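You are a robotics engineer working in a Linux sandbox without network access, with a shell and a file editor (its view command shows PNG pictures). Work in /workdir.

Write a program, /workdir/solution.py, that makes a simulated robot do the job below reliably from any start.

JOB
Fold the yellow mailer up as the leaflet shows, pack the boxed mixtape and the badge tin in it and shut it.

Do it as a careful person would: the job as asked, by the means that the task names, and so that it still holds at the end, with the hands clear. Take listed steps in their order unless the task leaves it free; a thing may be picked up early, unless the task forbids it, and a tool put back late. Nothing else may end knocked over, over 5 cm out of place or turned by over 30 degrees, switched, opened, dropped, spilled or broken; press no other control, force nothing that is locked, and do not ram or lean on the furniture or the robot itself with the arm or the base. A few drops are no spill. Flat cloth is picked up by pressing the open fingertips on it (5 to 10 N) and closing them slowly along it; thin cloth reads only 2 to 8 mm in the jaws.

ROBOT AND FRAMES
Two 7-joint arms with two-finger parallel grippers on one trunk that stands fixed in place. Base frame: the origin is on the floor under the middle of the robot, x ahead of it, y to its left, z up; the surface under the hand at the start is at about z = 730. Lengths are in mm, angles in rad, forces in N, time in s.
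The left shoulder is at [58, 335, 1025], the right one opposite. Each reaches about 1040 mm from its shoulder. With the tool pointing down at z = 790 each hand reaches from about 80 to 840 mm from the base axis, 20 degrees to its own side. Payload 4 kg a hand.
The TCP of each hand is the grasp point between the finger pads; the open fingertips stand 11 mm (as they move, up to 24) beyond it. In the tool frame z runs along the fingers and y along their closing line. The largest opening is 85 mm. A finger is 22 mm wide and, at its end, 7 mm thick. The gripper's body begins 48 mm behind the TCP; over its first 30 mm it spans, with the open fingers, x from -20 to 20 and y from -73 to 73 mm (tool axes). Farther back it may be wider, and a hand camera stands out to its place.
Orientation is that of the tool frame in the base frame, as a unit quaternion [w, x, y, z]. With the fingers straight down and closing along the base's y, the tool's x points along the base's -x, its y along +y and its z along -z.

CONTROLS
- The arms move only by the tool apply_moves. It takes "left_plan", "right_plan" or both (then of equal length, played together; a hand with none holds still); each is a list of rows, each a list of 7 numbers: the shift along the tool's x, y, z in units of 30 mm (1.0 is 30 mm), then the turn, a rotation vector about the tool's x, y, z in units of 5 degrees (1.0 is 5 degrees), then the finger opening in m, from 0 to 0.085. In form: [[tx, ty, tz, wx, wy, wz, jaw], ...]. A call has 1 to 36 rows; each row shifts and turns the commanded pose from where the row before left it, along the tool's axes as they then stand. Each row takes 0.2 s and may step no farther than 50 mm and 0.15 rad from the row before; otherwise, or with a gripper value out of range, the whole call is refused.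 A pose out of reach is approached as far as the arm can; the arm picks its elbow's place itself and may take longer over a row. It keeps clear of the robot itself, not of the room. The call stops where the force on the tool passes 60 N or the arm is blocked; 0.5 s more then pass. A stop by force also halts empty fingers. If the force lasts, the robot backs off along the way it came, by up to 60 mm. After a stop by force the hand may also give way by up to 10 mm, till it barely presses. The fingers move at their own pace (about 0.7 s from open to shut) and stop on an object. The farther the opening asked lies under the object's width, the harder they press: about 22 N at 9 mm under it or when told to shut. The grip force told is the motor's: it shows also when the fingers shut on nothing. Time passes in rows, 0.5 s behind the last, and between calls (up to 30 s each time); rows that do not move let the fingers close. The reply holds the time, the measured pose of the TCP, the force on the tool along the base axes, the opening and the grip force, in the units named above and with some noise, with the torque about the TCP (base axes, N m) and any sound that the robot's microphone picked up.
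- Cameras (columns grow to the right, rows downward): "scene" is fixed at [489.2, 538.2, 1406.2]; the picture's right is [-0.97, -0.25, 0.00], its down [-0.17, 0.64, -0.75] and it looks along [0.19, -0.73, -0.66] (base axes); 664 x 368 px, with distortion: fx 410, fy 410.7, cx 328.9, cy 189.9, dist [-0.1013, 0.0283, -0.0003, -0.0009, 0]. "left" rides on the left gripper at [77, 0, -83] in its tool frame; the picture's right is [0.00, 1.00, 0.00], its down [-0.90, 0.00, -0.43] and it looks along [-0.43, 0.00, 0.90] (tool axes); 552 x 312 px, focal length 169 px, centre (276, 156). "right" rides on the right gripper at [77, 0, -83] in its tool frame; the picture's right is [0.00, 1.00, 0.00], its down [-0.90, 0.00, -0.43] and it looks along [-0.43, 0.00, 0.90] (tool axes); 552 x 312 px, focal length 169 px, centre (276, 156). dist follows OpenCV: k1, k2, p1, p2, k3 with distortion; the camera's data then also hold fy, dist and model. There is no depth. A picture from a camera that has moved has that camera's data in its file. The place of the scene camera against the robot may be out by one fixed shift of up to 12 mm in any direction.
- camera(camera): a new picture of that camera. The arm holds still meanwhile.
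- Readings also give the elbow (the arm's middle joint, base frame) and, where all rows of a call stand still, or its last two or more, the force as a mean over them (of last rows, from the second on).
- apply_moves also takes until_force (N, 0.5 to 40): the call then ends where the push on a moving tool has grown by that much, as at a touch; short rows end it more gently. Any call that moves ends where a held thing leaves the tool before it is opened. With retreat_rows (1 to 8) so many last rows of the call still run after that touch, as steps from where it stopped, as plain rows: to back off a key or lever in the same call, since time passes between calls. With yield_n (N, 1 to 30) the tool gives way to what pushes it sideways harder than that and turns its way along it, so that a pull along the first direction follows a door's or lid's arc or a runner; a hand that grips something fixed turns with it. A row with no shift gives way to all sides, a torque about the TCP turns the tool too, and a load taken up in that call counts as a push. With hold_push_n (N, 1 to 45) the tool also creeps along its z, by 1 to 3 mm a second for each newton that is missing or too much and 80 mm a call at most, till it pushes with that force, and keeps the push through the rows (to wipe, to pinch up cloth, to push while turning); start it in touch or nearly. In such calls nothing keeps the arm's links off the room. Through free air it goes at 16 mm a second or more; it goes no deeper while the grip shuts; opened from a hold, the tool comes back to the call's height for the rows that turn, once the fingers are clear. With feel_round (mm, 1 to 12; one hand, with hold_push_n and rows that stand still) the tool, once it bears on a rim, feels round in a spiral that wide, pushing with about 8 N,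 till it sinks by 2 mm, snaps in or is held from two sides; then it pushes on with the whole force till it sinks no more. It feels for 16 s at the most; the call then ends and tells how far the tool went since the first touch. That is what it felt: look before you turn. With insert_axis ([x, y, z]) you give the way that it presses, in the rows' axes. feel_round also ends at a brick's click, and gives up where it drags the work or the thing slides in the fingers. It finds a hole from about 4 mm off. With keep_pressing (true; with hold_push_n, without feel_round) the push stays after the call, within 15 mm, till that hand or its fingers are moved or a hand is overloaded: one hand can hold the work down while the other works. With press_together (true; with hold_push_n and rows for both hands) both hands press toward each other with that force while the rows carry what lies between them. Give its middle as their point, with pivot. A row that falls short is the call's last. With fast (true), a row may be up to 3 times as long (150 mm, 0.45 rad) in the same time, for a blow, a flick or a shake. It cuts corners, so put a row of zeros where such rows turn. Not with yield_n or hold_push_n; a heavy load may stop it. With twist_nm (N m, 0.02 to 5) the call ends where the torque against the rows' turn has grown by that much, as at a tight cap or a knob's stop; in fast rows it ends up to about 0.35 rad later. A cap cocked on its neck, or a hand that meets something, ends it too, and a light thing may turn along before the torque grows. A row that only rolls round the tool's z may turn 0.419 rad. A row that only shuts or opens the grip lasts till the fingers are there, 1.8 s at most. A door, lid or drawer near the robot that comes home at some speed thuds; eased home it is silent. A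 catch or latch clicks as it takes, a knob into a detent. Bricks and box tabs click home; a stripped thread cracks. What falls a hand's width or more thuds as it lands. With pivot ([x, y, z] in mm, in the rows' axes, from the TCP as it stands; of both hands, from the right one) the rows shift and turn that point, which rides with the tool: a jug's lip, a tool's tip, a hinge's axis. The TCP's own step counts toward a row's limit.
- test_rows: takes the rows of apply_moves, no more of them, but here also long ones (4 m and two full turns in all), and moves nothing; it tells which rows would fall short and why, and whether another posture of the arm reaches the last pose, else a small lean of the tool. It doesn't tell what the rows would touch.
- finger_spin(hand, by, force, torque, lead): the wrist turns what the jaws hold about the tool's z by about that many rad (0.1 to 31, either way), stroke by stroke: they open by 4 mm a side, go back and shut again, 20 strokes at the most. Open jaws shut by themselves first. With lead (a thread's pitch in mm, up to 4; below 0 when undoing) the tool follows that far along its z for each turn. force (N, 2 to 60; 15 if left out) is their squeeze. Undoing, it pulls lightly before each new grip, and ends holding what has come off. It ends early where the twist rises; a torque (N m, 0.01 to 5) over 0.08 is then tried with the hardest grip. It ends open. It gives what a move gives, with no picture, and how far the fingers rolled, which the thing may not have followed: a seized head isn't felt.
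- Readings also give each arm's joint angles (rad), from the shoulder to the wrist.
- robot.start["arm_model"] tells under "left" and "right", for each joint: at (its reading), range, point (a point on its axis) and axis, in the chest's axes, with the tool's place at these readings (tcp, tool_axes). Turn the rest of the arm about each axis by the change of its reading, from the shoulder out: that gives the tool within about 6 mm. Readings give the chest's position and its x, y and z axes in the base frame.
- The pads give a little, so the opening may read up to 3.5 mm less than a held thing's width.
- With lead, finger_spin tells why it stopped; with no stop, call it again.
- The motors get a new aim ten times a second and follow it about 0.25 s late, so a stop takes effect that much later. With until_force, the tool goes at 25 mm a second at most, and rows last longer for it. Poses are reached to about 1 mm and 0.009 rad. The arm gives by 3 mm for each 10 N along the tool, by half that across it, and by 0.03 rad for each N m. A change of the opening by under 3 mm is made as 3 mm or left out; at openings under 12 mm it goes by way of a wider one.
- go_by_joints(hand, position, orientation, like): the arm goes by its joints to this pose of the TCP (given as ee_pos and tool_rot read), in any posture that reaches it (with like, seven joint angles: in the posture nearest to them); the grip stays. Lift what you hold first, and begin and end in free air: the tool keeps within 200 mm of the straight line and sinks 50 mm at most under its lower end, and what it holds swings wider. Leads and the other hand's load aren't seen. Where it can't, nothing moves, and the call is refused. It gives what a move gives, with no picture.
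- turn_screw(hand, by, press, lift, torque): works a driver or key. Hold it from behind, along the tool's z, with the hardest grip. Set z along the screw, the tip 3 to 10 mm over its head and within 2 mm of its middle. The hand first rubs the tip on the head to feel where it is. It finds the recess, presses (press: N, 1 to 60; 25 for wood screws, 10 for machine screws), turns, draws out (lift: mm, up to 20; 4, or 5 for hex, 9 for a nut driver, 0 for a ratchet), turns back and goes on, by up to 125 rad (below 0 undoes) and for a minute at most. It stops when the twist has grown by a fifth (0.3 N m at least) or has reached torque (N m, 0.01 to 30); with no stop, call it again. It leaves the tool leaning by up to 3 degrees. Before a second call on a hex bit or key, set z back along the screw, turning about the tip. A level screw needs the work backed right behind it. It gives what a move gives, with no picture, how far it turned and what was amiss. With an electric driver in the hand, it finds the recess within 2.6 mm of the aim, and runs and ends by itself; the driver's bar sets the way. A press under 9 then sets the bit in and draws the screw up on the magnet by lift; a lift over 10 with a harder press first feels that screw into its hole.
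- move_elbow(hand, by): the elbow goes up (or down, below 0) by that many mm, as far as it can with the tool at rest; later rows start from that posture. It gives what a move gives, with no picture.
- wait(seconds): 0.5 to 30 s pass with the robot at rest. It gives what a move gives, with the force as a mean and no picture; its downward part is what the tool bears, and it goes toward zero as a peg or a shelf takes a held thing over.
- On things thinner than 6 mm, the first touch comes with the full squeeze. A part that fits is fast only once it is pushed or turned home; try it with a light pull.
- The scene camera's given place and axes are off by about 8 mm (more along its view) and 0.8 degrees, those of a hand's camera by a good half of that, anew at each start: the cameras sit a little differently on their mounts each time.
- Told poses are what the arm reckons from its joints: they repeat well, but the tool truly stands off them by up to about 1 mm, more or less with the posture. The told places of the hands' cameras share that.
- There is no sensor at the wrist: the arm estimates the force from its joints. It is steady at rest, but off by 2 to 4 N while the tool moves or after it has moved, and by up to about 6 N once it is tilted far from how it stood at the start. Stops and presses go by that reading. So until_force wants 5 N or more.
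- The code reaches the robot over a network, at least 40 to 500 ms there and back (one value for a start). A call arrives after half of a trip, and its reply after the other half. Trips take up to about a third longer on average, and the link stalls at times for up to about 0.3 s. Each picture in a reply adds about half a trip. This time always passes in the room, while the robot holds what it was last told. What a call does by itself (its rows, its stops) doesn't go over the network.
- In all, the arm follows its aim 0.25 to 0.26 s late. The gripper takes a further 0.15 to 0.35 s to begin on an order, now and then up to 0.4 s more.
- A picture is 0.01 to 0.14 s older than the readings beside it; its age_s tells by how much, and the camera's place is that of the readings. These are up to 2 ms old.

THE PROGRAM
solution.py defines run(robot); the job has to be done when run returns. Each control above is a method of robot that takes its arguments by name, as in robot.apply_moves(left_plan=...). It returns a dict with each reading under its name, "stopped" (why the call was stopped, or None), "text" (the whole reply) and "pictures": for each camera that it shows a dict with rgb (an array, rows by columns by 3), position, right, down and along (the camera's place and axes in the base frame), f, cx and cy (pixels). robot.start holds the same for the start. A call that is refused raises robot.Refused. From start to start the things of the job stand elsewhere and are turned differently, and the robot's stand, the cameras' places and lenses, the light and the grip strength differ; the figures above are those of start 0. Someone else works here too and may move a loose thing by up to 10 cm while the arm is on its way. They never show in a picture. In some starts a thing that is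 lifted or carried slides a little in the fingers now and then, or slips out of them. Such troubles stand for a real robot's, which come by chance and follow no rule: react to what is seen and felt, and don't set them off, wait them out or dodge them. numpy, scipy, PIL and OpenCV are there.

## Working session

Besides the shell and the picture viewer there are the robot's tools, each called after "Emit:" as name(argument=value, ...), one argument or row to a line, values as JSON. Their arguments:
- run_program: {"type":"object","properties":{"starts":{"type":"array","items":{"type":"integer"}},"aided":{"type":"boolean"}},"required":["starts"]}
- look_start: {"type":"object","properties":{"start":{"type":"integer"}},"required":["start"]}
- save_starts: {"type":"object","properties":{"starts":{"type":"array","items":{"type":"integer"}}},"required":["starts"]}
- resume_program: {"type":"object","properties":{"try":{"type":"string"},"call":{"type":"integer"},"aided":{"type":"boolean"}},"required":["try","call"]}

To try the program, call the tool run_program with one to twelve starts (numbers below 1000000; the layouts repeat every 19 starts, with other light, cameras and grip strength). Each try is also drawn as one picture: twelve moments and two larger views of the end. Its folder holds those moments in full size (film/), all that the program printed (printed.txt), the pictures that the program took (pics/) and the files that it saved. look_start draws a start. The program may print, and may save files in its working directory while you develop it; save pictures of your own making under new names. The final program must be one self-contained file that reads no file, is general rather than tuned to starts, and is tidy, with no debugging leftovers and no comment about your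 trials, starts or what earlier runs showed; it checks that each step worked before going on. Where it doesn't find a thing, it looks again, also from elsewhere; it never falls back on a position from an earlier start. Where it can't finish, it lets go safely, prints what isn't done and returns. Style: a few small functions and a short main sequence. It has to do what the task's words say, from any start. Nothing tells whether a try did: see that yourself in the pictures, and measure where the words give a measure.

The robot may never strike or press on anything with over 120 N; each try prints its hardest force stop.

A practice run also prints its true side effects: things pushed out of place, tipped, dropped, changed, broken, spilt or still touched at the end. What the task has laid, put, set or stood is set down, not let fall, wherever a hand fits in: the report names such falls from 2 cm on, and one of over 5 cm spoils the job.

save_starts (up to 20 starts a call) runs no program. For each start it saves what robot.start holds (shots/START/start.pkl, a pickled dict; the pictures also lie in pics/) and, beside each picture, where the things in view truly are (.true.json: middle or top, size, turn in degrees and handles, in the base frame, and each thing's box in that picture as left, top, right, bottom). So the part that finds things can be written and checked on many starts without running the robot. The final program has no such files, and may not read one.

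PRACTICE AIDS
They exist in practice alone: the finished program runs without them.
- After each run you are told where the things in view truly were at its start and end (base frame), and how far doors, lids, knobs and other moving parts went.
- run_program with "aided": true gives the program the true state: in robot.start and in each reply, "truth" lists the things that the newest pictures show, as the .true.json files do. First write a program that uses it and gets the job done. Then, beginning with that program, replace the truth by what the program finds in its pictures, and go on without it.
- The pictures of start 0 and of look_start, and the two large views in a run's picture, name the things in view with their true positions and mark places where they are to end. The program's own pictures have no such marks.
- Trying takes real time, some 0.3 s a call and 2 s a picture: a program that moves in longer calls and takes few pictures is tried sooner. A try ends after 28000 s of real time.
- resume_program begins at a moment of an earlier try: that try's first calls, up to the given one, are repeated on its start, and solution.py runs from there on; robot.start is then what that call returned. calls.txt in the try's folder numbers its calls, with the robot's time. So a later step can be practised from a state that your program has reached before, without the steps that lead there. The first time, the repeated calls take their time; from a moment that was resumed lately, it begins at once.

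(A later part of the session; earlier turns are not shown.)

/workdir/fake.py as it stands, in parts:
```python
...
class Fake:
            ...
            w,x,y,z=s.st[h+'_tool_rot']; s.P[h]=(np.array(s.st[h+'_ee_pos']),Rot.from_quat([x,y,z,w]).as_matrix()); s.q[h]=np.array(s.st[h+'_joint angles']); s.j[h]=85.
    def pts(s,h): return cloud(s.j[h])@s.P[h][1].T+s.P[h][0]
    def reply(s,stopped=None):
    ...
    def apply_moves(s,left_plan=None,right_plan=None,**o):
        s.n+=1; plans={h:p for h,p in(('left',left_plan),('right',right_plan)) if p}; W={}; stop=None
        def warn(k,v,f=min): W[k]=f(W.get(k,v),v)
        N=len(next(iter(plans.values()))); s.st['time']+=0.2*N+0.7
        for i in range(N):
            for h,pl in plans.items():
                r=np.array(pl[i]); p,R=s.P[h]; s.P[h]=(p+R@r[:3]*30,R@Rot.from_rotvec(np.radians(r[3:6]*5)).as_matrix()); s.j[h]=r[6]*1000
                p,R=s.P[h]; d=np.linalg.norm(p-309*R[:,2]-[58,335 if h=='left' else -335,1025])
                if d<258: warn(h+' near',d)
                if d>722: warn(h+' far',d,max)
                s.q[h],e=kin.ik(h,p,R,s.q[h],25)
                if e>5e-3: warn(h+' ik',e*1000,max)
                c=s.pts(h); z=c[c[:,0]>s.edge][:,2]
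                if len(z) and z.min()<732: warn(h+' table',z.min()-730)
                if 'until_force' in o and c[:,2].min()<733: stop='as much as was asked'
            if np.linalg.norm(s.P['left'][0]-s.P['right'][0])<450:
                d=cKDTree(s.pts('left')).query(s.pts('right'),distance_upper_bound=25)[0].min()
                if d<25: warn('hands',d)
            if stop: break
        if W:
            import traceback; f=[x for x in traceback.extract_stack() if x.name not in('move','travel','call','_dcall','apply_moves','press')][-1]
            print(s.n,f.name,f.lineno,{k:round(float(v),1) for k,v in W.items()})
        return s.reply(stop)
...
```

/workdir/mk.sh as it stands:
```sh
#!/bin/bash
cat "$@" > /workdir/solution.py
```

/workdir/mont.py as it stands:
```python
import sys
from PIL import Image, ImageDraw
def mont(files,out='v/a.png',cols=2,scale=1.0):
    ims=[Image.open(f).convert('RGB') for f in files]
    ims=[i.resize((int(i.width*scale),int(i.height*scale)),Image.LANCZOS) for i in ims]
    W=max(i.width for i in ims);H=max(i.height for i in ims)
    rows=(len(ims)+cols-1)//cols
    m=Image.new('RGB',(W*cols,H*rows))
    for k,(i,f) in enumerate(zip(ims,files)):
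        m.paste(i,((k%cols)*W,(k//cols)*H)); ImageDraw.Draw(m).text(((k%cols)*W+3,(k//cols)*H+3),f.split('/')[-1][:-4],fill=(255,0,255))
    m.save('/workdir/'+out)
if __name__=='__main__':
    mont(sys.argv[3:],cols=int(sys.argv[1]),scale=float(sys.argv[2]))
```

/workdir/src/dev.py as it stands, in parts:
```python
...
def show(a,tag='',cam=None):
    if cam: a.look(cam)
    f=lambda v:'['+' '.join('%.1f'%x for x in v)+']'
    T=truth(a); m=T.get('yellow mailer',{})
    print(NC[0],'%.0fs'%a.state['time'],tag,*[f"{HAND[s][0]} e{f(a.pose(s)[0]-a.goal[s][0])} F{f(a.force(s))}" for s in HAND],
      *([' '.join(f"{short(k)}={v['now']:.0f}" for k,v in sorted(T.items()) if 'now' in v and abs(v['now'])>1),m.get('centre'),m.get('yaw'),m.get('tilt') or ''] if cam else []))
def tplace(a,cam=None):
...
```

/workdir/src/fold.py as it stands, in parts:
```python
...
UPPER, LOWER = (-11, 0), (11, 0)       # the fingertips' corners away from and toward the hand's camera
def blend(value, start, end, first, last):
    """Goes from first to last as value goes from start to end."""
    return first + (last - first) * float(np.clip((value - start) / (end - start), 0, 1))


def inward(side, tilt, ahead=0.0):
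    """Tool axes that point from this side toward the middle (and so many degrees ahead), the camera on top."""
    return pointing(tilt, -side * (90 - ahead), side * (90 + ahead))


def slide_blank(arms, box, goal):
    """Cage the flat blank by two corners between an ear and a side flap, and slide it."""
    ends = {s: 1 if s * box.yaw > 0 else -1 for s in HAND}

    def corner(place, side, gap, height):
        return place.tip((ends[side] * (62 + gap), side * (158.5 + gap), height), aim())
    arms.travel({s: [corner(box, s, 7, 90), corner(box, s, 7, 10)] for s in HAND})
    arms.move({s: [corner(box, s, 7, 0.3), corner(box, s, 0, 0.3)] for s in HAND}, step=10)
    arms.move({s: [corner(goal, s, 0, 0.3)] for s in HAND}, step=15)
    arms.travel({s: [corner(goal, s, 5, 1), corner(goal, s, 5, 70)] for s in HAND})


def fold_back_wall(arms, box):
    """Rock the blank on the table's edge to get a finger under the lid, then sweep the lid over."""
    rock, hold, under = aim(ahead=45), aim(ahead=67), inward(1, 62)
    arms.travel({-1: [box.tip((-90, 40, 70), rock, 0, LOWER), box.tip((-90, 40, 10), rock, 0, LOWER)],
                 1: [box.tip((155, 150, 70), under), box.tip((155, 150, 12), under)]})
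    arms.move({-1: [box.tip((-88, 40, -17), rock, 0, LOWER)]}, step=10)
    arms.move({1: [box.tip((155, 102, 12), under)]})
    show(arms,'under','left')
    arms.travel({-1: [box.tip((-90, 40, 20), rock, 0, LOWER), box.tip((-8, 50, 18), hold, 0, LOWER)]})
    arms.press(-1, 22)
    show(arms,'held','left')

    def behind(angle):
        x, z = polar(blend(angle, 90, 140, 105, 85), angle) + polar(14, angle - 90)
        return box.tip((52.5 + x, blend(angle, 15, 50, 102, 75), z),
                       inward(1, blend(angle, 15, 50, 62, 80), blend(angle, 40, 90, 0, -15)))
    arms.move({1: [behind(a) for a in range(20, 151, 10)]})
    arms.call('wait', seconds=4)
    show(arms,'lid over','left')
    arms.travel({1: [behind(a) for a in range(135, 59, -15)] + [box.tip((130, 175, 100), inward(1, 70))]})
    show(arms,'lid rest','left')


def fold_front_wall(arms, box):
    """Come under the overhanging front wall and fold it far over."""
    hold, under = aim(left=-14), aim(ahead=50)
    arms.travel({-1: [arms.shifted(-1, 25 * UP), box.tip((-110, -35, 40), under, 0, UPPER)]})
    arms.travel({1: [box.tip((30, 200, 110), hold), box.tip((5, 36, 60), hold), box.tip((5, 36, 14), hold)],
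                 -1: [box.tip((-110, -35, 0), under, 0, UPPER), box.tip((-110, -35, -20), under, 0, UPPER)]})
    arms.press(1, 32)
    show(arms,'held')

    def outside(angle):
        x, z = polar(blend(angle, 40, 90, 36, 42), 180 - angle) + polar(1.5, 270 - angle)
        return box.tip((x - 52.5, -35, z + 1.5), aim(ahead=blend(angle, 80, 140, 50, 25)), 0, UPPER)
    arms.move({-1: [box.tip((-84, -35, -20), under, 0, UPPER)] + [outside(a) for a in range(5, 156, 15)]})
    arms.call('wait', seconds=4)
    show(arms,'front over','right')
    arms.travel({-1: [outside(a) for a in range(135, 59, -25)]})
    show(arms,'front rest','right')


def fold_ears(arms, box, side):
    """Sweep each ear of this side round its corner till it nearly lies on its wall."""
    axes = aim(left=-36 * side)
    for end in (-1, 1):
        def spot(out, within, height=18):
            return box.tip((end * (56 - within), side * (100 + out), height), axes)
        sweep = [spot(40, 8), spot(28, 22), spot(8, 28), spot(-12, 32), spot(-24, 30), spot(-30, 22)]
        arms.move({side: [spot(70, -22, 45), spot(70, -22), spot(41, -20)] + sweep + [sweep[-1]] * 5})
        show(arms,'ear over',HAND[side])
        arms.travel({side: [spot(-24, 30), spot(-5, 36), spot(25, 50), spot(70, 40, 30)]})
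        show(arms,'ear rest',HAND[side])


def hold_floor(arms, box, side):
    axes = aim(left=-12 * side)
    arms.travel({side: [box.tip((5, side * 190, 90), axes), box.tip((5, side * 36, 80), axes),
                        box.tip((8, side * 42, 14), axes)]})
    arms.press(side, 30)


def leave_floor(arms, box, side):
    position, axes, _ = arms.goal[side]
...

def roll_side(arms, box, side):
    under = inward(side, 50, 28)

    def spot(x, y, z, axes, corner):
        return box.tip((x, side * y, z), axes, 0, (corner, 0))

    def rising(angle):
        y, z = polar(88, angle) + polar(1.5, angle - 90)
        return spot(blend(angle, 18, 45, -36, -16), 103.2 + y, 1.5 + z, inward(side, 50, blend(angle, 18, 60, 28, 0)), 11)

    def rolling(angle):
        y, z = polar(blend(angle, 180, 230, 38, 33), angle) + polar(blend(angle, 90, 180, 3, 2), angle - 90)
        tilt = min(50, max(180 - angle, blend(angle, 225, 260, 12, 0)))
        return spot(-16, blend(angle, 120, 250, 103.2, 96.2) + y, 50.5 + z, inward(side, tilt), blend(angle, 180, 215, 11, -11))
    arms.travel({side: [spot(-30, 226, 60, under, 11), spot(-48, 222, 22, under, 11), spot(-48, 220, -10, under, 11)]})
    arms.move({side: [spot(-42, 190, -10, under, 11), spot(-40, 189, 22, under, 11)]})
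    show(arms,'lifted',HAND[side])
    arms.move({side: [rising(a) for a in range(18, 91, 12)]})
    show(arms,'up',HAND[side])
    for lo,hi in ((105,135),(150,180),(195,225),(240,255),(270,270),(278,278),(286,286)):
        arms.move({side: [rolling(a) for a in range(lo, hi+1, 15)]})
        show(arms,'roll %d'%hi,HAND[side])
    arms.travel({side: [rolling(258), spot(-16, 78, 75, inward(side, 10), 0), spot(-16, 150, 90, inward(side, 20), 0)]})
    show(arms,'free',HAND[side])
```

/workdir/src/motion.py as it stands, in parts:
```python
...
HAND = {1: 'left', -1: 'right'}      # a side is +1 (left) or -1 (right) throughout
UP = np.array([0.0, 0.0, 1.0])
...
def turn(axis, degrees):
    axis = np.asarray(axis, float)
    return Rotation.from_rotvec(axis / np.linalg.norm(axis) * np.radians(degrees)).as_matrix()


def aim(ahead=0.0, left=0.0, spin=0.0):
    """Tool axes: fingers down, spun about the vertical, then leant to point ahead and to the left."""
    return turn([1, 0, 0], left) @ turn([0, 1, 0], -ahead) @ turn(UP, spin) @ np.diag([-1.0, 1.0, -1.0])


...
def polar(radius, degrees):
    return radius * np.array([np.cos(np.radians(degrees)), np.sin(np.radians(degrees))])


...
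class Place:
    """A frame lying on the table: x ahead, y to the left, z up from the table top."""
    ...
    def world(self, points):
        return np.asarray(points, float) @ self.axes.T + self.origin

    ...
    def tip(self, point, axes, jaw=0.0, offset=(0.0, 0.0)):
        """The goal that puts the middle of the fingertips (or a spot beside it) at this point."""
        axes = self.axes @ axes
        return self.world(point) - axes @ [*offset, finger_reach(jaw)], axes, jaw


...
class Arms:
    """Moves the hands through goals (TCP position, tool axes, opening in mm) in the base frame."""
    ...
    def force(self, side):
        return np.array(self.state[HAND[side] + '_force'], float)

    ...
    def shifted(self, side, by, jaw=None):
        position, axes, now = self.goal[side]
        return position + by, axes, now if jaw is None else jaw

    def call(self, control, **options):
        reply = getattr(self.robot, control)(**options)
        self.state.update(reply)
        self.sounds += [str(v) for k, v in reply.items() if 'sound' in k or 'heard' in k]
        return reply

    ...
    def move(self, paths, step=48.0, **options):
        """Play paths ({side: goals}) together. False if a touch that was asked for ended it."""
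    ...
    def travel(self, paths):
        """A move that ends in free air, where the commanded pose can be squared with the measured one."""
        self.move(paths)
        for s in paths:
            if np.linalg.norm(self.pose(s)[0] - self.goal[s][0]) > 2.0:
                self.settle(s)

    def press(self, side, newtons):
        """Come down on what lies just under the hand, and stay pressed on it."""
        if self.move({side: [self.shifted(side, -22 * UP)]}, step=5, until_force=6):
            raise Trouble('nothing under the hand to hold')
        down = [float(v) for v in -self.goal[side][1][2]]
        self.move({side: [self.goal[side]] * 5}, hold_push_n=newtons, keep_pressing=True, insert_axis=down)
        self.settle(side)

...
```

Emit:
resume_program(
  try="runs/018_start4",
  call=35,
  aided=true,
)

```text
start 4: the program ran to its end; ended at 86 s after 25 calls; force stops 0; side effects: tape mailer is still touched; picture: runs/021_start4/film.png
truly, at the start (base frame, mm): yellow mailer middle [619.0, -1.0, 731.0], turned -93.0 degrees; boxed mixtape middle [876.0, 204.0, 764.0], turned -106.0 degrees; yellow mailer inside top [623.0, -2.0, 733.0], turned -93.0 degrees; badge tin middle [735.0, -231.0, 740.0], turned -75.0 degrees; yellow mailer left front ear middle [549.0, 125.0, 731.0], turned to -0.0 degrees (shut 90.0, open 0.0); yellow mailer right front ear middle [538.0, -120.0, 731.0], turned to -0.0 degrees (shut 90.0, open 0.0); yellow mailer left inner wall middle [627.0, 182.0, 731.0], turned to 0.0 degrees (shut 90.0, open 0.0); yellow mailer left wall top middle [626.0, 154.0, 731.0], turned to 0.0 degrees (shut 90.0, open 0.0); yellow mailer right inner wall middle [610.0, -184.0, 731.0], turned to 0.0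 degrees (shut 90.0, open 0.0); yellow mailer left outer wall middle [624.0, 127.0, 731.0], turned to 0.0 degrees (shut 90.0, open 0.0); yellow mailer right wall top middle [612.0, -157.0, 731.0], turned to 0.0 degrees (shut 90.0, open 0.0); yellow mailer right outer wall middle [613.0, -129.0, 731.0], turned to 0.0 degrees (shut 90.0, open 0.0); yellow mailer front wall middle [542.0, 2.0, 731.0], turned to 0.0 degrees (shut 90.0, open 0.0); yellow mailer left back ear middle [700.0, 118.0, 731.0], turned to 0.0 degrees (shut 90.0, open 0.0); yellow mailer right back ear middle [689.0, -127.0, 731.0], turned to 0.0 degrees (shut 90.0, open 0.0); yellow mailer back wall middle [696.0, -5.0, 731.0], turned to -0.0 degrees (shut 90.0, open 0.0)
truly, at the end (base frame, mm): yellow mailer middle [526.0, -9.0, 731.0], turned -98.0 degrees; boxed mixtape middle [876.0, 204.0, 764.0], turned -106.0 degrees; yellow mailer inside top [530.0, -10.0, 733.0], turned -98.0 degrees; badge tin middle [735.0, -231.0, 740.0], turned -75.0 degrees; yellow mailer right inner wall middle [510.0, -131.0, 803.0], turned to 21.1 degrees (shut 90.0, open 0.0); yellow mailer back wall middle [590.0, -18.0, 753.0], turned to 61.8 degrees (shut 90.0, open 0.0); yellow mailer right wall top middle [509.0, -138.0, 776.0], turned to 29.1 degrees (shut 90.0, open 0.0); yellow mailer left outer wall middle [544.0, 117.0, 732.0], turned to 0.1 degrees (shut 90.0, open 0.0); yellow mailer front wall middle [465.0, -1.0, 754.0], turned to 67.6 degrees (shut 90.0, open 0.0); yellow mailer left back ear middle [606.0, 103.0, 752.0], turned to 0.0 degrees (shut 90.0, open 0.0); yellow mailer right outer wall middle [510.0, -125.0, 752.0], turned to 57.5 degrees (shut 90.0, open 0.0); yellow mailer right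 front ear middle [472.0, -104.0, 762.0], turned to 87.0 degrees (shut 90.0, open 0.0); yellow mailer left front ear middle [481.0, 120.0, 752.0], turned to -3.0 degrees (shut 90.0, open 0.0); yellow mailer left wall top middle [547.0, 145.0, 732.0], turned to -0.1 degrees (shut 90.0, open 0.0); yellow mailer right back ear middle [556.0, -117.0, 763.0], turned to 84.1 degrees (shut 90.0, open 0.0); yellow mailer lid middle [625.0, -23.0, 820.0], turned to 0.6 degrees (shut 90.0, open 0.0)
truly, parts that move: yellow mailer left front ear turns from 90 (shut) to 0 (open) degrees: -0 at the start, -3 to -0 on the way, -3 at the end; yellow mailer right front ear turns from 90 (shut) to 0 (open) degrees: -0 at the start, -0 to 146.7 on the way, 87 at the end; yellow mailer left inner wall turns from 90 (shut) to 0 (open) degrees: 0 at the start, 0 to 0 on the way, -0 at the end; yellow mailer left wall top turns from 90 (shut) to 0 (open) degrees: 0 at the start, -0.1 to 0 on the way, -0.1 at the end; yellow mailer right inner wall turns from 90 (shut) to 0 (open) degrees: 0 at the start, 0 to 42 on the way, 21.1 at the end; yellow mailer left outer wall turns from 90 (shut) to 0 (open) degrees: 0 at the start, 0 to 0.1 on the way, 0.1 at the end; yellow mailer right wall top turns from 90 (shut) to 0 (open) degrees: 0 at the start, 0 to 60.7 on the way, 29.1 at the end; yellow mailer right outer wall turns from 90 (shut) to 0 (open) degrees: 0 at the start, 0 to 104.2 on the way, 57.5 at the end
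4 68s held l e[0.0 0.0 0.0] F[-9.6 6.1 30.7] r e[-0.4 0.0 0.4] F[0.6 -0.3 0.5]
7 74s lifted l e[0.5 -0.3 0.0] F[-8.5 5.3 30.4] r e[-0.6 -0.7 -0.1] F[0.9 -1.1 -1.5] back=64 front=75 LFe=-3 Lwing=3 RFe=87 Rinner=6 Router=13 Rwall top=7 [525.0, -7.0, 731.0] -98.0 
9 76s up l e[0.9 -0.3 0.0] F[-8.1 3.9 29.4] r e[-1.0 -1.0 0.5] F[-0.7 -0.6 0.7] back=64 front=75 LFe=-3 RBe=87 RFe=88 Rinner=5 Router=85 Rwall top=6 [526.0, -7.0, 731.0] -98.0 
11 78s roll 135 l e[0.9 -0.3 0.0] F[-8.1 4.1 29.4] r e[-0.5 -1.4 0.9] F[-0.2 -2.1 3.0] back=64 front=74 LFe=-3 RBe=105 RFe=118 Rinner=13 Router=97 Rwall top=18 [526.0, -7.0, 731.0] -98.0 
13 79s roll 180 l e[1.0 -0.4 0.0] F[-7.7 3.7 29.5] r e[-1.0 -0.2 5.3] F[-3.3 -2.0 11.1] back=64 front=72 LFe=-3 RBe=122 RFe=139 Rinner=7 Router=101 Rwall top=61 [526.0, -7.0, 731.0] -98.0 
15 81s roll 225 l e[1.1 -0.4 0.0] F[-7.0 3.7 28.9] r e[1.5 -0.1 20.0] F[-4.2 -5.4 36.9] back=65 front=70 LFe=-3 RBe=126 RFe=146 Rinner=40 Router=104 Rwall top=52 [526.0, -7.0, 731.0] -98.0 
17 82s roll 255 l e[1.1 -0.4 0.0] F[-6.6 3.3 28.4] r e[2.9 12.0 29.4] F[-2.6 8.0 48.6] back=65 front=68 LFe=-3 RBe=126 RFe=140 Rinner=41 Router=104 Rwall top=53 [526.0, -7.0, 731.0] -98.0 
19 82s roll 270 l e[1.2 -0.5 0.0] F[-6.5 2.9 28.4] r e[3.7 19.4 31.5] F[1.0 19.9 46.8] back=65 front=68 LFe=-3 RBe=125 RFe=137 Rinner=41 Router=103 Rwall top=53 [526.0, -7.0, 731.0] -98.0 
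21 83s roll 278 l e[1.3 -0.8 0.0] F[-6.1 2.1 28.0] r e[4.2 23.1 31.6] F[2.1 24.9 47.1] back=65 front=68 LFe=-3 RBe=124 RFe=134 Rinner=42 Router=102 Rwall top=53 [526.0, -8.0, 731.0] -98.0 
23 84s roll 286 l e[1.6 -2.6 -0.1] F[-5.8 1.6 28.1] r e[5.1 25.0 31.3] F[3.5 26.4 44.7] back=65 front=68 LFe=-3 RBe=124 RFe=130 Rinner=42 Router=102 Rwall top=53 [526.0, -9.0, 731.0] -98.0 
25 86s free l e[1.8 -2.9 -0.1] F[-6.5 2.7 30.0] r e[-0.8 -1.3 0.4] F[0.4 0.3 -0.8] back=62 front=68 LFe=-3 RBe=84 RFe=87 Rinner=21 Router=58 Rwall top=29 [526.0, -9.0, 731.0] -98.0
```

```bash
cd /workdir; python3 - <<'E'
s=open('src/fold.py').read()
s=s.replace("""corner(box, s, 7, 0.3), corner(box, s, 0, 0.3)""","""corner(box, s, 7, -1), corner(box, s, 0, -1)""")
s=s.replace("corner(goal, s, 0, 0.3)] for s in HAND}, step=15","corner(goal, s, 0, -1.5)] for s in HAND}, step=11")
s=s.replace("aim(ahead=67)","aim(ahead=70)").replace("(-8, 50, 18)","(-10, 50, 16)").replace("arms.press(-1, 22)","arms.press(-1, 24)")
s=s.replace("range(20, 151, 10)","range(20, 161, 10)").replace("blend(angle, 90, 140, 105, 85)","blend(angle, 90, 140, 105, 75)")
s=s.replace("range(5, 156, 15)","range(5, 171, 15)").replace("blend(angle, 80, 140, 50, 25)","blend(angle, 80, 155, 50, 15)")
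s=s.replace("def spot(out, within, height=18)","def spot(out, within, height=9.5)").replace("end * (56 - within)","end * (54 - within)").replace("aim(left=-36 * side)","aim(left=-32 * side)")
s=s.replace("        show(arms,'ear over',HAND[side])\n","")
s=s.replace("    show(arms,'held','left')\n","").replace("    show(arms,'lid rest','left')\n","")
s=s.replace("(5, 36, 60)","(10, 42, 60)").replace("(5, 36, 14), hold","(10, 42, 14), hold").replace("aim(left=-14)","aim(left=-12)")
s=s.replace("(5, side * 36, 80)","(8, side * 42, 80)")
open('src/fold.py','w').write(s)
E
cat > t4.py <<'E'
def run(robot):
    a=Arms(robot); M=tplace(a)
    slide_blank(a,M,Place(509,0,730,0)); M=tplace(a,'left'); print(M.origin,M.yaw)
    if abs(M.origin[0]-509)>8: return
    fold_back_wall(a,M); M=tplace(a)
    fold_front_wall(a,M); M=tplace(a)
    fold_ears(a,M,-1); M=tplace(a)
E
./mk.sh src/motion.py src/dev.py src/fold.py t4.py
python3 fake.py "
slide_blank(a,Place(619,0,730,-3),M); fold_back_wall(a,M); fold_front_wall(a,M); fold_ears(a,M,-1); roll_side(a,M,-1)"
```

```text
2 slide_blank 202 {'left table': -1.0, 'right table': -1.0}
3 slide_blank 203 {'left table': -1.4, 'right table': -1.5}
4 slide_blank 204 {'right table': 1.0}
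11 fold_back_wall 222 {'hands': 8.8}
15 fold_front_wall 234 {'left table': -0.7}
16 fold_front_wall 234 {'left table': -0.7}
17 fold_front_wall 240 {'hands': 1.4}
18 fold_front_wall 243 {'hands': 4.2}
29 roll_side 291 {'hands': 12.1}
30 roll_side 291 {'hands': 12.3}
31 roll_side 291 {'hands': 15.4}
32 roll_side 291 {'hands': 19.2}
33 roll_side 293 {'hands': 10.2}
time 76.70000000000002 calls 33
```

Emit:
run_program(
  starts=[4],
  aided=true,
)

```text
start 4: the program ran to its end; ended at 8 s after 5 calls; force stops 0; side effects: none; picture: runs/022_start4/film.png
truly, at the start (base frame, mm): yellow mailer middle [619.0, -1.0, 731.0], turned -93.0 degrees; boxed mixtape middle [876.0, 204.0, 764.0], turned -106.0 degrees; yellow mailer inside top [623.0, -2.0, 733.0], turned -93.0 degrees; badge tin middle [735.0, -231.0, 740.0], turned -75.0 degrees; yellow mailer left front ear middle [549.0, 125.0, 731.0], turned to -0.0 degrees (shut 90.0, open 0.0); yellow mailer right front ear middle [538.0, -120.0, 731.0], turned to -0.0 degrees (shut 90.0, open 0.0); yellow mailer left inner wall middle [627.0, 182.0, 731.0], turned to 0.0 degrees (shut 90.0, open 0.0); yellow mailer left wall top middle [626.0, 154.0, 731.0], turned to 0.0 degrees (shut 90.0, open 0.0); yellow mailer right inner wall middle [610.0, -184.0, 731.0], turned to 0.0 degrees (shut 90.0, open 0.0); yellow mailer left outer wall middle [624.0, 127.0, 731.0], turned to 0.0 degrees (shut 90.0, open 0.0); yellow mailer right wall top middle [612.0, -157.0, 731.0], turned to 0.0 degrees (shut 90.0, open 0.0); yellow mailer right outer wall middle [613.0, -129.0, 731.0], turned to 0.0 degrees (shut 90.0, open 0.0); yellow mailer front wall middle [542.0, 2.0, 731.0], turned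 to 0.0 degrees (shut 90.0, open 0.0); yellow mailer left back ear middle [700.0, 118.0, 731.0], turned to 0.0 degrees (shut 90.0, open 0.0); yellow mailer right back ear middle [689.0, -127.0, 731.0], turned to 0.0 degrees (shut 90.0, open 0.0); yellow mailer back wall middle [696.0, -5.0, 731.0], turned to -0.0 degrees (shut 90.0, open 0.0)
truly, at the end (base frame, mm): yellow mailer middle [518.0, 1.0, 732.0], turned -93.0 degrees; boxed mixtape middle [876.0, 204.0, 764.0], turned -106.0 degrees; yellow mailer inside top [522.0, 1.0, 733.0], turned -93.0 degrees; badge tin middle [735.0, -231.0, 740.0], turned -75.0 degrees; yellow mailer left front ear middle [448.0, 127.0, 732.0], turned to 1.4 degrees (shut 90.0, open 0.0); yellow mailer right back ear middle [588.0, -125.0, 732.0], turned to 0.0 degrees (shut 90.0, open 0.0); yellow mailer right wall top middle [511.0, -154.0, 732.0], turned to 0.1 degrees (shut 90.0, open 0.0); yellow mailer right inner wall middle [509.0, -182.0, 732.0], turned to 0.0 degrees (shut 90.0, open 0.0); yellow mailer right outer wall middle [512.0, -127.0, 732.0], turned to -0.0 degrees (shut 90.0, open 0.0); yellow mailer left wall top middle [525.0, 157.0, 732.0], turned to 0.0 degrees (shut 90.0, open 0.0); yellow mailer left inner wall middle [527.0, 184.0, 732.0], turned to -0.0 degrees (shut 90.0, open 0.0); yellow mailer left outer wall middle [524.0, 129.0, 732.0], turned to 0.0 degrees (shut 90.0, open 0.0); yellow mailer right lid wing middle [666.0, -115.0, 732.0], turned to 0.0 degrees (shut 90.0, open 0.0); yellow mailer right front ear middle [437.0, -118.0, 731.0], turned to 0.0 degrees (shut 90.0, open 0.0); yellow mailer front wall middle [441.0, 5.0, 731.0], turned to -0.2 degrees (shut 90.0, open 0.0); yellow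 mailer back wall middle [595.0, -2.0, 732.0], turned to -0.0 degrees (shut 90.0, open 0.0)
truly, parts that move: yellow mailer left front ear turns from 90 (shut) to 0 (open) degrees: -0 at the start, -0 to 1.8 on the way, 1.4 at the end; yellow mailer right front ear turns from 90 (shut) to 0 (open) degrees: -0 at the start, -0 to -0 on the way, 0 at the end; yellow mailer left inner wall turns from 90 (shut) to 0 (open) degrees: 0 at the start, 0 to 0 on the way, -0 at the end; yellow mailer left wall top turns from 90 (shut) to 0 (open) degrees: 0 at the start, 0 to 0 on the way, 0 at the end; yellow mailer right inner wall turns from 90 (shut) to 0 (open) degrees: 0 at the start, 0 to 0 on the way, 0 at the end; yellow mailer left outer wall turns from 90 (shut) to 0 (open) degrees: 0 at the start, 0 to 0 on the way, 0 at the end; yellow mailer right wall top turns from 90 (shut) to 0 (open) degrees: 0 at the start, 0 to 0.1 on the way, 0.1 at the end; yellow mailer right outer wall turns from 90 (shut) to 0 (open) degrees: 0 at the start, 0 to 0 on the way, -0 at the end
[518.    1.2 730. ] -2.796532904888026
```

```bash
cd /workdir; python3 - <<'E'
s=open('src/fold.py').read()
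s=s.replace("def slide_blank(arms, box, goal):","def slide_blank(arms, box, goal, ends):").replace("    ends = {s: 1 if s * box.yaw > 0 else -1 for s in HAND}\n","")
open('src/fold.py','w').write(s)
E
cat > t4.py <<'E'
def run(robot):
    a=Arms(robot); M=tplace(a)
    slide_blank(a,M,Place(509,0,730,0),{1:1,-1:1}); M=tplace(a,'left'); print(M.origin,M.yaw)
    if abs(M.origin[0]-509)>8: return
    fold_back_wall(a,M); M=tplace(a)
    fold_front_wall(a,M); M=tplace(a)
    fold_ears(a,M,-1); M=tplace(a)
E
./mk.sh src/motion.py src/dev.py src/fold.py t4.py
```

```text
(no output)
```

Emit:
run_program(
  starts=[4],
  aided=true,
)

```text
start 4: the program ran to its end; ended at 63 s after 31 calls; force stops 0; side effects: tape mailer is still touched; picture: runs/023_start4/film.png
truly, at the start (base frame, mm): yellow mailer middle [619.0, -1.0, 731.0], turned -93.0 degrees; boxed mixtape middle [876.0, 204.0, 764.0], turned -106.0 degrees; yellow mailer inside top [623.0, -2.0, 733.0], turned -93.0 degrees; badge tin middle [735.0, -231.0, 740.0], turned -75.0 degrees; yellow mailer left front ear middle [549.0, 125.0, 731.0], turned to -0.0 degrees (shut 90.0, open 0.0); yellow mailer right front ear middle [538.0, -120.0, 731.0], turned to -0.0 degrees (shut 90.0, open 0.0); yellow mailer left inner wall middle [627.0, 182.0, 731.0], turned to 0.0 degrees (shut 90.0, open 0.0); yellow mailer left wall top middle [626.0, 154.0, 731.0], turned to 0.0 degrees (shut 90.0, open 0.0); yellow mailer right inner wall middle [610.0, -184.0, 731.0], turned to 0.0 degrees (shut 90.0, open 0.0); yellow mailer left outer wall middle [624.0, 127.0, 731.0], turned to 0.0 degrees (shut 90.0, open 0.0); yellow mailer right wall top middle [612.0, -157.0, 731.0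], turned to 0.0 degrees (shut 90.0, open 0.0); yellow mailer right outer wall middle [613.0, -129.0, 731.0], turned to 0.0 degrees (shut 90.0, open 0.0); yellow mailer front wall middle [542.0, 2.0, 731.0], turned to 0.0 degrees (shut 90.0, open 0.0); yellow mailer left back ear middle [700.0, 118.0, 731.0], turned to 0.0 degrees (shut 90.0, open 0.0); yellow mailer right back ear middle [689.0, -127.0, 731.0], turned to 0.0 degrees (shut 90.0, open 0.0); yellow mailer back wall middle [696.0, -5.0, 731.0], turned to -0.0 degrees (shut 90.0, open 0.0)
truly, at the end (base frame, mm): yellow mailer middle [522.0, -27.0, 731.0], turned -92.0 degrees; boxed mixtape middle [876.0, 204.0, 764.0], turned -106.0 degrees; yellow mailer inside top [526.0, -27.0, 733.0], turned -92.0 degrees; badge tin middle [735.0, -231.0, 740.0], turned -75.0 degrees; yellow mailer right inner wall middle [516.0, -210.0, 732.0], turned to 0.0 degrees (shut 90.0, open 0.0); yellow mailer right wall top middle [517.0, -182.0, 732.0], turned to -0.0 degrees (shut 90.0, open 0.0); yellow mailer left outer wall middle [526.0, 101.0, 732.0], turned to 0.2 degrees (shut 90.0, open 0.0); yellow mailer right outer wall middle [518.0, -155.0, 732.0], turned to 0.2 degrees (shut 90.0, open 0.0); yellow mailer left back ear middle [591.0, 92.0, 752.0], turned to -22.1 degrees (shut 90.0, open 0.0); yellow mailer left front ear middle [460.0, 97.0, 752.0], turned to -19.2 degrees (shut 90.0, open 0.0); yellow mailer left wall top middle [527.0, 129.0, 732.0], turned to 0.0 degrees (shut 90.0, open 0.0); yellow mailer right front ear middle [480.0, -134.0, 759.0], turned to 66.6 degrees (shut 90.0, open 0.0); yellow mailer back wall middle [580.0, -28.0, 756.0], turned to 77.4 degrees (shut 90.0, open 0.0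); yellow mailer right back ear middle [554.0, -133.0, 759.0], turned to 76.7 degrees (shut 90.0, open 0.0); yellow mailer front wall middle [463.0, -25.0, 755.0], turned to 75.6 degrees (shut 90.0, open 0.0); yellow mailer left lid wing middle [597.0, 80.0, 831.0], turned to 8.4 degrees (shut 90.0, open 0.0)
truly, parts that move: yellow mailer left front ear turns from 90 (shut) to 0 (open) degrees: -0 at the start, -41.9 to -0 on the way, -19.2 at the end; yellow mailer right front ear turns from 90 (shut) to 0 (open) degrees: -0 at the start, -41.9 to 159.3 on the way, 66.6 at the end; yellow mailer left inner wall turns from 90 (shut) to 0 (open) degrees: 0 at the start, 0 to 0 on the way, 0 at the end; yellow mailer left wall top turns from 90 (shut) to 0 (open) degrees: 0 at the start, 0 to 0 on the way, 0 at the end; yellow mailer right inner wall turns from 90 (shut) to 0 (open) degrees: 0 at the start, 0 to 0 on the way, 0 at the end; yellow mailer left outer wall turns from 90 (shut) to 0 (open) degrees: 0 at the start, 0 to 0.2 on the way, 0.2 at the end; yellow mailer right wall top turns from 90 (shut) to 0 (open) degrees: 0 at the start, -0.1 to 0 on the way, -0 at the end; yellow mailer right outer wall turns from 90 (shut) to 0 (open) degrees: 0 at the start, 0 to 0.6 on the way, 0.2 at the end
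[510.  -1. 730.] 0.4874671693269504
9 13s under l e[0.2 0.7 0.4] F[-0.2 1.7 -0.6] r e[0.9 -0.3 0.2] F[-0.3 -0.8 0.8]  [508.0, -1.0, 739.0] -90.0 17
15 26s lid over l e[6.8 0.9 9.6] F[13.4 0.3 16.8] r e[-0.3 -0.5 -0.5] F[-6.7 -6.1 23.8] back=152 LBe=-46 Lwing=8 lid=-7 RBe=-49 tuck flap=-6 [506.0, -3.0, 731.0] -92.0 
20 38s held l e[0.0 0.0 0.0] F[-9.8 6.2 32.4] r e[-0.4 0.1 0.2] F[-0.8 -1.5 0.1]
23 47s front over l e[4.8 -2.5 -0.1] F[-2.8 3.2 30.8] r e[-1.1 -0.1 9.3] F[-9.3 -3.0 16.5] back=85 front=150 LBe=-22 LFe=-42 Lwing=8 lid=1 RBe=-24 RFe=-42 [516.0, -31.0, 731.0] -94.0 
25 50s front rest l e[4.9 -2.6 0.0] F[-3.4 3.3 31.5] r e[-0.6 0.1 0.6] F[-0.1 -0.7 -0.5] back=85 front=86 LBe=-22 LFe=-19 Lwing=8 lid=1 RFe=-19 tuck flap=-1 [516.0, -31.0, 731.0] -94.0 
28 58s ear rest l e[5.7 -0.4 0.0] F[-1.9 5.7 32.9] r e[-0.3 0.6 0.7] F[1.2 0.2 -0.4] back=85 front=80 LBe=-22 LFe=-19 Lwing=8 RBe=-24 RFe=85 [516.0, -28.0, 731.0] -95.0 
31 63s ear rest l e[7.6 0.6 -0.1] F[-1.1 5.6 31.9] r e[0.1 0.6 0.6] F[0.0 0.2 0.8] back=77 front=76 LBe=-22 LFe=-19 Lwing=8 RBe=77 RFe=66 [522.0, -27.0, 731.0] -92.0
```

```bash
cd /workdir; ls runs/023_start4/film; cat runs/023_start4/calls.txt | sed -n 13,31p | tr '\n' ';';  python3 mont.py 2 0.9 $(ls runs/023_start4/film/* | tail -8 | head -4) $(ls runs/023_start4/pics/*.png | tail -2)
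```

```text
00_0s.png
01_6s.png
02_12s.png
03_18s.png
04_26s.png
05_35s.png
06_35s.png
07_43s.png
08_50s.png
09_55s.png
10_61s.png
11_63s.png
13 21.4 s apply_moves;14 26.0 s wait;15 26.1 s camera;16 29.2 s apply_moves;17 30.6 s apply_moves;18 35.5 s apply_moves;19 36.9 s apply_moves;20 38.5 s apply_moves;21 42.7 s apply_moves;22 47.3 s wait;23 47.3 s camera;24 50.0 s apply_moves;25 50.1 s camera;26 55.4 s apply_moves;27 57.7 s apply_moves;28 57.8 s camera;29 61.4 s apply_moves;30 62.9 s apply_moves;31 63.0 s camera;
```

View /workdir/v/a.png

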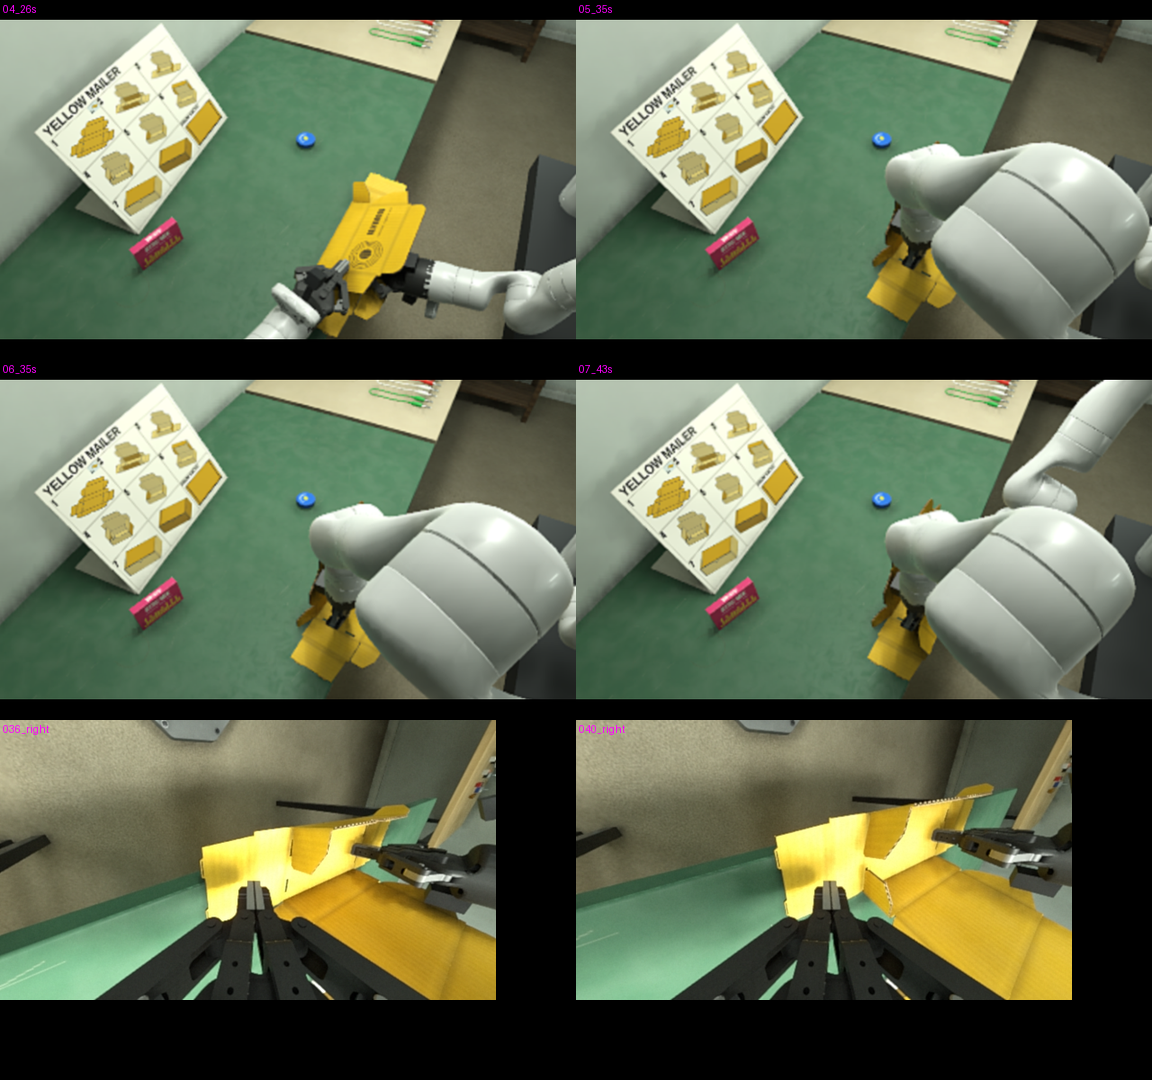

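```bash
cd /workdir; cat > src/model.py <<'E'


# ---------------------------------------------------------------- the mailer

def mirrored(half):
    return half + [(x, -y) for x, y in half[::-1]]


def mailer_panels():
    """Name: (parent, a point on the crease, the way out from the crease, outline), all as the blank lies flat.

    The blank's frame has its origin in the middle of the floor, x toward the lid and y to the left."""
    notch = [(-101.5 + 10 * np.cos(a), 10 * np.sin(a)) for a in np.radians([0, 30, 60, 90])]
    corner = [(228 + 20 * np.sin(a), 67 + 20 * np.cos(a)) for a in np.radians([0, 22, 45, 68, 90])]
    ear = [(55.5, 100), (55.5, 145), (83.5, 145), (97.5, 122), (99.5, 100)]
    wing = [(104, 92), (107, 103), (115, 114), (128, 123), (145, 127), (183, 127), (197, 92)]
    panels = {
        'floor': (None, (0, 0), (1, 0), mirrored([(-52.5, 103.2), (52.5, 103.2)])),
        'front': ('floor', (-52.5, 0), (-1, 0), mirrored(notch + [(-101.5, 100), (-52.5, 100)])),
        'back': ('floor', (52.5, 0), (1, 0), mirrored([(52.5, 100), (101.5, 100)])),
        'lid': ('back', (101.5, 0), (1, 0), mirrored([(101.5, 92), (204.5, 92)])),
        'tuck': ('lid', (204.5, 0), (1, 0), mirrored([(204.5, 87)] + corner)),
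    }
    for s in HAND:
        def strip(near, far, half):
            return [(-half, near), (-half, far), (half, far), (half, near)]
        for name, parent, crease, outline in (
                ('outer', 'floor', 103.2, strip(103.2, 152.3, 50)),
                ('top', ('outer', s), 152.3, strip(152.3, 159.2, 50)),
                ('inner', ('top', s), 159.2, strip(159.2, 205.5, 49)),
                ('front ear', 'front', 100, [(-x, y) for x, y in ear]),
                ('back ear', 'back', 100, ear),
                ('wing', 'lid', 92, wing)):
            panels[name, s] = (parent, (0, s * crease), (0, s), [(x, s * y) for x, y in outline])
    return panels


PANELS = mailer_panels()
CARD = 3.0


def panel_frames(folds):
    """For each panel, the turn and shift that take it from the flat blank to where these folds (degrees) put it."""
    frames = {None: (np.eye(3), np.zeros(3))}
    for name, (parent, crease, out, _) in PANELS.items():
        axes, shift = frames[parent]
        fold, pivot = turn([out[1], -out[0], 0], folds.get(name, 0.0)), np.array([*crease, CARD / 2])
        frames[name] = axes @ fold, shift + axes @ (pivot - fold @ pivot)
    return frames
E
python3 - <<'E'
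s=open('/workdir/fake.py').read()
s=s.replace("    def pts(s,h)","""    obst={}
    def box(s,M,only=None,**f):
        import cv2; S=sys.modules['solution']; folds={}
        for k,v in f.items():
            if k[0] in 'LR': folds[k[1:].replace('_',' '),1 if k[0]=='L' else -1]=v
            elif k in S.PANELS: folds[k]=v
            else:
                for sd in(1,-1): folds[k.replace('_',' '),sd]=v
        fr=S.panel_frames(folds); s.obst={}
        for n,(par,_,_,o) in S.PANELS.items():
            nm=n if isinstance(n,str) else 'LR'[n[1]<0]+n[0]
            if n=='floor' or (only and not any(w in nm for w in only)): continue
            o=np.array(o,np.float32); lo,hi=o.min(0),o.max(0)
            G=[(x,y,1.5) for x in np.linspace(lo[0],hi[0],int((hi-lo)[0]/3)+2) for y in np.linspace(lo[1],hi[1],int((hi-lo)[1]/3)+2) if cv2.pointPolygonTest(o,(float(x),float(y)),True)>-0.01]
            s.obst[nm]=cKDTree(M.world(np.array(G)@fr[n][0].T+fr[n][1]))
    def pts(s,h)""")
s=s.replace("                if 'until_force'","""                for nm,t in s.obst.items():
                    d=t.query(c,distance_upper_bound=9)[0].min()
                    if d<9: warn(h[0]+':'+nm,d-1.5)
                if 'until_force'""")
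s=s.replace("if len(z) and z.min()<732","if len(z) and z.min()<732 and 'until_force' not in o and 'hold_push_n' not in o")
open('/workdir/fake.py','w').write(s)
s=open('/workdir/src/fold.py').read()
s=s.replace("158.5 + gap","154 + gap")
a=s.index("def fold_front_wall"); b=s.index("def roll_side")
s=s[:a]+'''def fold_front_wall(arms, box):
    """Come under the overhanging front wall and fold it far over."""
    hold, under = aim(left=-45, ahead=5), aim(ahead=50)
    arms.travel({1: [box.tip((10, 190, 110), hold)]})
    arms.travel({-1: [arms.shifted(-1, 25 * UP), box.tip((-110, -20, 40), under, 0, UPPER)]})
    arms.travel({1: [box.tip((16, 42, 60), hold), box.tip((16, 42, 16), hold)],
                 -1: [box.tip((-110, -20, 0), under, 0, UPPER), box.tip((-110, -20, -20), under, 0, UPPER)]})
    arms.press(1, 32)

    def outside(angle):
        x, z = polar(blend(angle, 40, 90, 36, 42), 180 - angle) + polar(1.5, 270 - angle)
        return box.tip((x - 52.5, -20, z + 1.5), aim(ahead=blend(angle, 80, 155, 50, 15)), 0, UPPER)
    arms.move({-1: [box.tip((-84, -20, -20), under, 0, UPPER)] + [outside(a) for a in range(5, 171, 15)]})
    arms.call('wait', seconds=4)
    show(arms,'front over','right')
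    arms.travel({-1: [outside(a) for a in range(135, 59, -25)]})


def fold_ears(arms, box, side):
    """Sweep each ear of this side round its corner till it nearly lies on its wall."""
    for end in (-1, 1):
        axes = aim(left=-32 * side, ahead=4 + 8 * end)

        def spot(out, within, height=10):
            return box.tip((end * (54 - within), side * (100 + out), height), axes)
        sweep = [spot(41, 8), spot(28, 22), spot(8, 28), spot(-12, 32), spot(-24, 30), spot(-30, 22)]
        arms.move({side: [spot(72, -42, 30), spot(72, -42), spot(42, -42)] + sweep + [sweep[-1]] * 5})
        arms.travel({side: [spot(-24, 30), spot(-5, 34), spot(25, 38), spot(72, 30, 20)]})
        show(arms,'ear rest',HAND[side])


def hold_floor(arms, box, side):
    axes = aim(left=-12 * side, ahead=14)
    arms.travel({side: [box.tip((0, side * 200, 85), axes), box.tip((0, side * 42, 80), axes),
                        box.tip((8, side * 42, 14), axes)]})
    arms.press(side, 30)


def leave_floor(arms, box, side):
    up = 70 * UP - 8 * box.axes[:, 0]
    arms.travel({side: [arms.shifted(side, up), arms.shifted(side, up + box.axes[:, 1] * side * 170)]})


def straighten_walls(arms, box, side):
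    """Push the front wall and the lid upright again."""
    axes = aim(ahead=15)
    arms.move({side: [box.tip((-60, side * 170, 70), axes, 0, UPPER), box.tip((-80, side * 60, 70), axes, 0, UPPER),
                      box.tip((-75, side * 60, 38), axes, 0, UPPER), box.tip((-50, side * 60, 38), axes, 0, UPPER),
                      box.tip((-50, side * 60, 38), axes, 0, UPPER), box.tip((-70, side * 60, 38), axes, 0, UPPER),
                      box.tip((-70, side * 60, 70), axes, 0, UPPER), box.tip((-10, side * 200, 80), inward(side, 60))]})
    axes = inward(side, 80, -12)
    arms.move({side: [box.tip((110, side * 170, 100), axes), box.tip((110, side * 100, 100), axes), box.tip((90, side * 80, 100), axes),
                      box.tip((54, side * 80, 100), axes), box.tip((54, side * 80, 100), axes), box.tip((85, side * 80, 100), axes),
                      box.tip((90, side * 170, 100), axes)]})
    show(arms,'straight',HAND[side])


'''+s[b:]
s=s.replace("for lo,hi in ((105,135),(150,180),(195,225),(240,255),(270,270),(278,278),(286,286)):","for lo,hi in ((105,135),(150,180),(195,210),(225,240),(255,270),(282,282)):")
s=s.replace("""        show(arms,'roll %d'%hi,HAND[side])
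""","""        show(arms,'roll %d'%hi,HAND[side])
        if np.linalg.norm(arms.force(side))>25: break
""")
s=s.replace("    show(arms,'lifted',HAND[side])\n","")
open('/workdir/src/fold.py','w').write(s)
E
cat > mk.sh <<'E'
#!/bin/bash
cd /workdir; cat src/motion.py src/model.py src/dev.py src/fold.py "$@" > solution.py
E
./mk.sh t4.py
python3 fake.py "
fold_back_wall(a,M); F.box(M,['lid','wing','tuck','back'],back=86,wing=8,back_ear=-22); fold_front_wall(a,M); F.box(M,['lid','wing','tuck','back','front'],back=86,front=86,wing=8,back_ear=-22,Lfront_ear=-22,Rfront_ear=87); fold_ears(a,M,-1); F.box(M,['lid','wing','tuck','back','front'],back=82,front=82,wing=8,back_ear=87,front_ear=87); straighten_walls(a,M,-1); leave_floor(a,M,1);hold_floor(a,M,1); F.box(M,['lid','wing','tuck','back','front'],back=88,front=88,wing=8,back_ear=90,front_ear=90); roll_side(a,M,-1)"
```

```text
7 fold_back_wall 270 {'hands': 8.8}
11 fold_front_wall 281 {'l:Lwing': -0.4}
12 fold_front_wall 283 {'l:Lwing': -0.5}
13 fold_front_wall 283 {'l:Lwing': -0.1}
14 fold_front_wall 288 {'hands': 21.8}
16 fold_ears 302 {'r:Rfront ear': -1.2, 'r:front': 5.3}
17 fold_ears 303 {'r:Rfront ear': -1.2}
18 fold_ears 302 {'r:Rwing': 5.0, 'r:Rback ear': -0.5, 'r:Rfront ear': 5.2}
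19 fold_ears 303 {'r:Rfront ear': 5.2}
20 straighten_walls 322 {'r:front': -0.3}
21 straighten_walls 327 {'r:Rwing': -0.9, 'r:lid': -1.0}
24 hold_floor 311 {'l:Lfront ear': 6.9}
25 hold_floor 311 {'l:Lfront ear': 6.9}
30 roll_side 352 {'r:Rwing': 6.6}
32 roll_side 352 {'hands': 19.4}
33 roll_side 352 {'hands': 8.8, 'r:Rfront ear': 4.3}
34 roll_side 352 {'r:Rfront ear': -0.4, 'hands': 13.7}
35 roll_side 355 {'hands': 6.9}
time 84.49999999999999 calls 35
```

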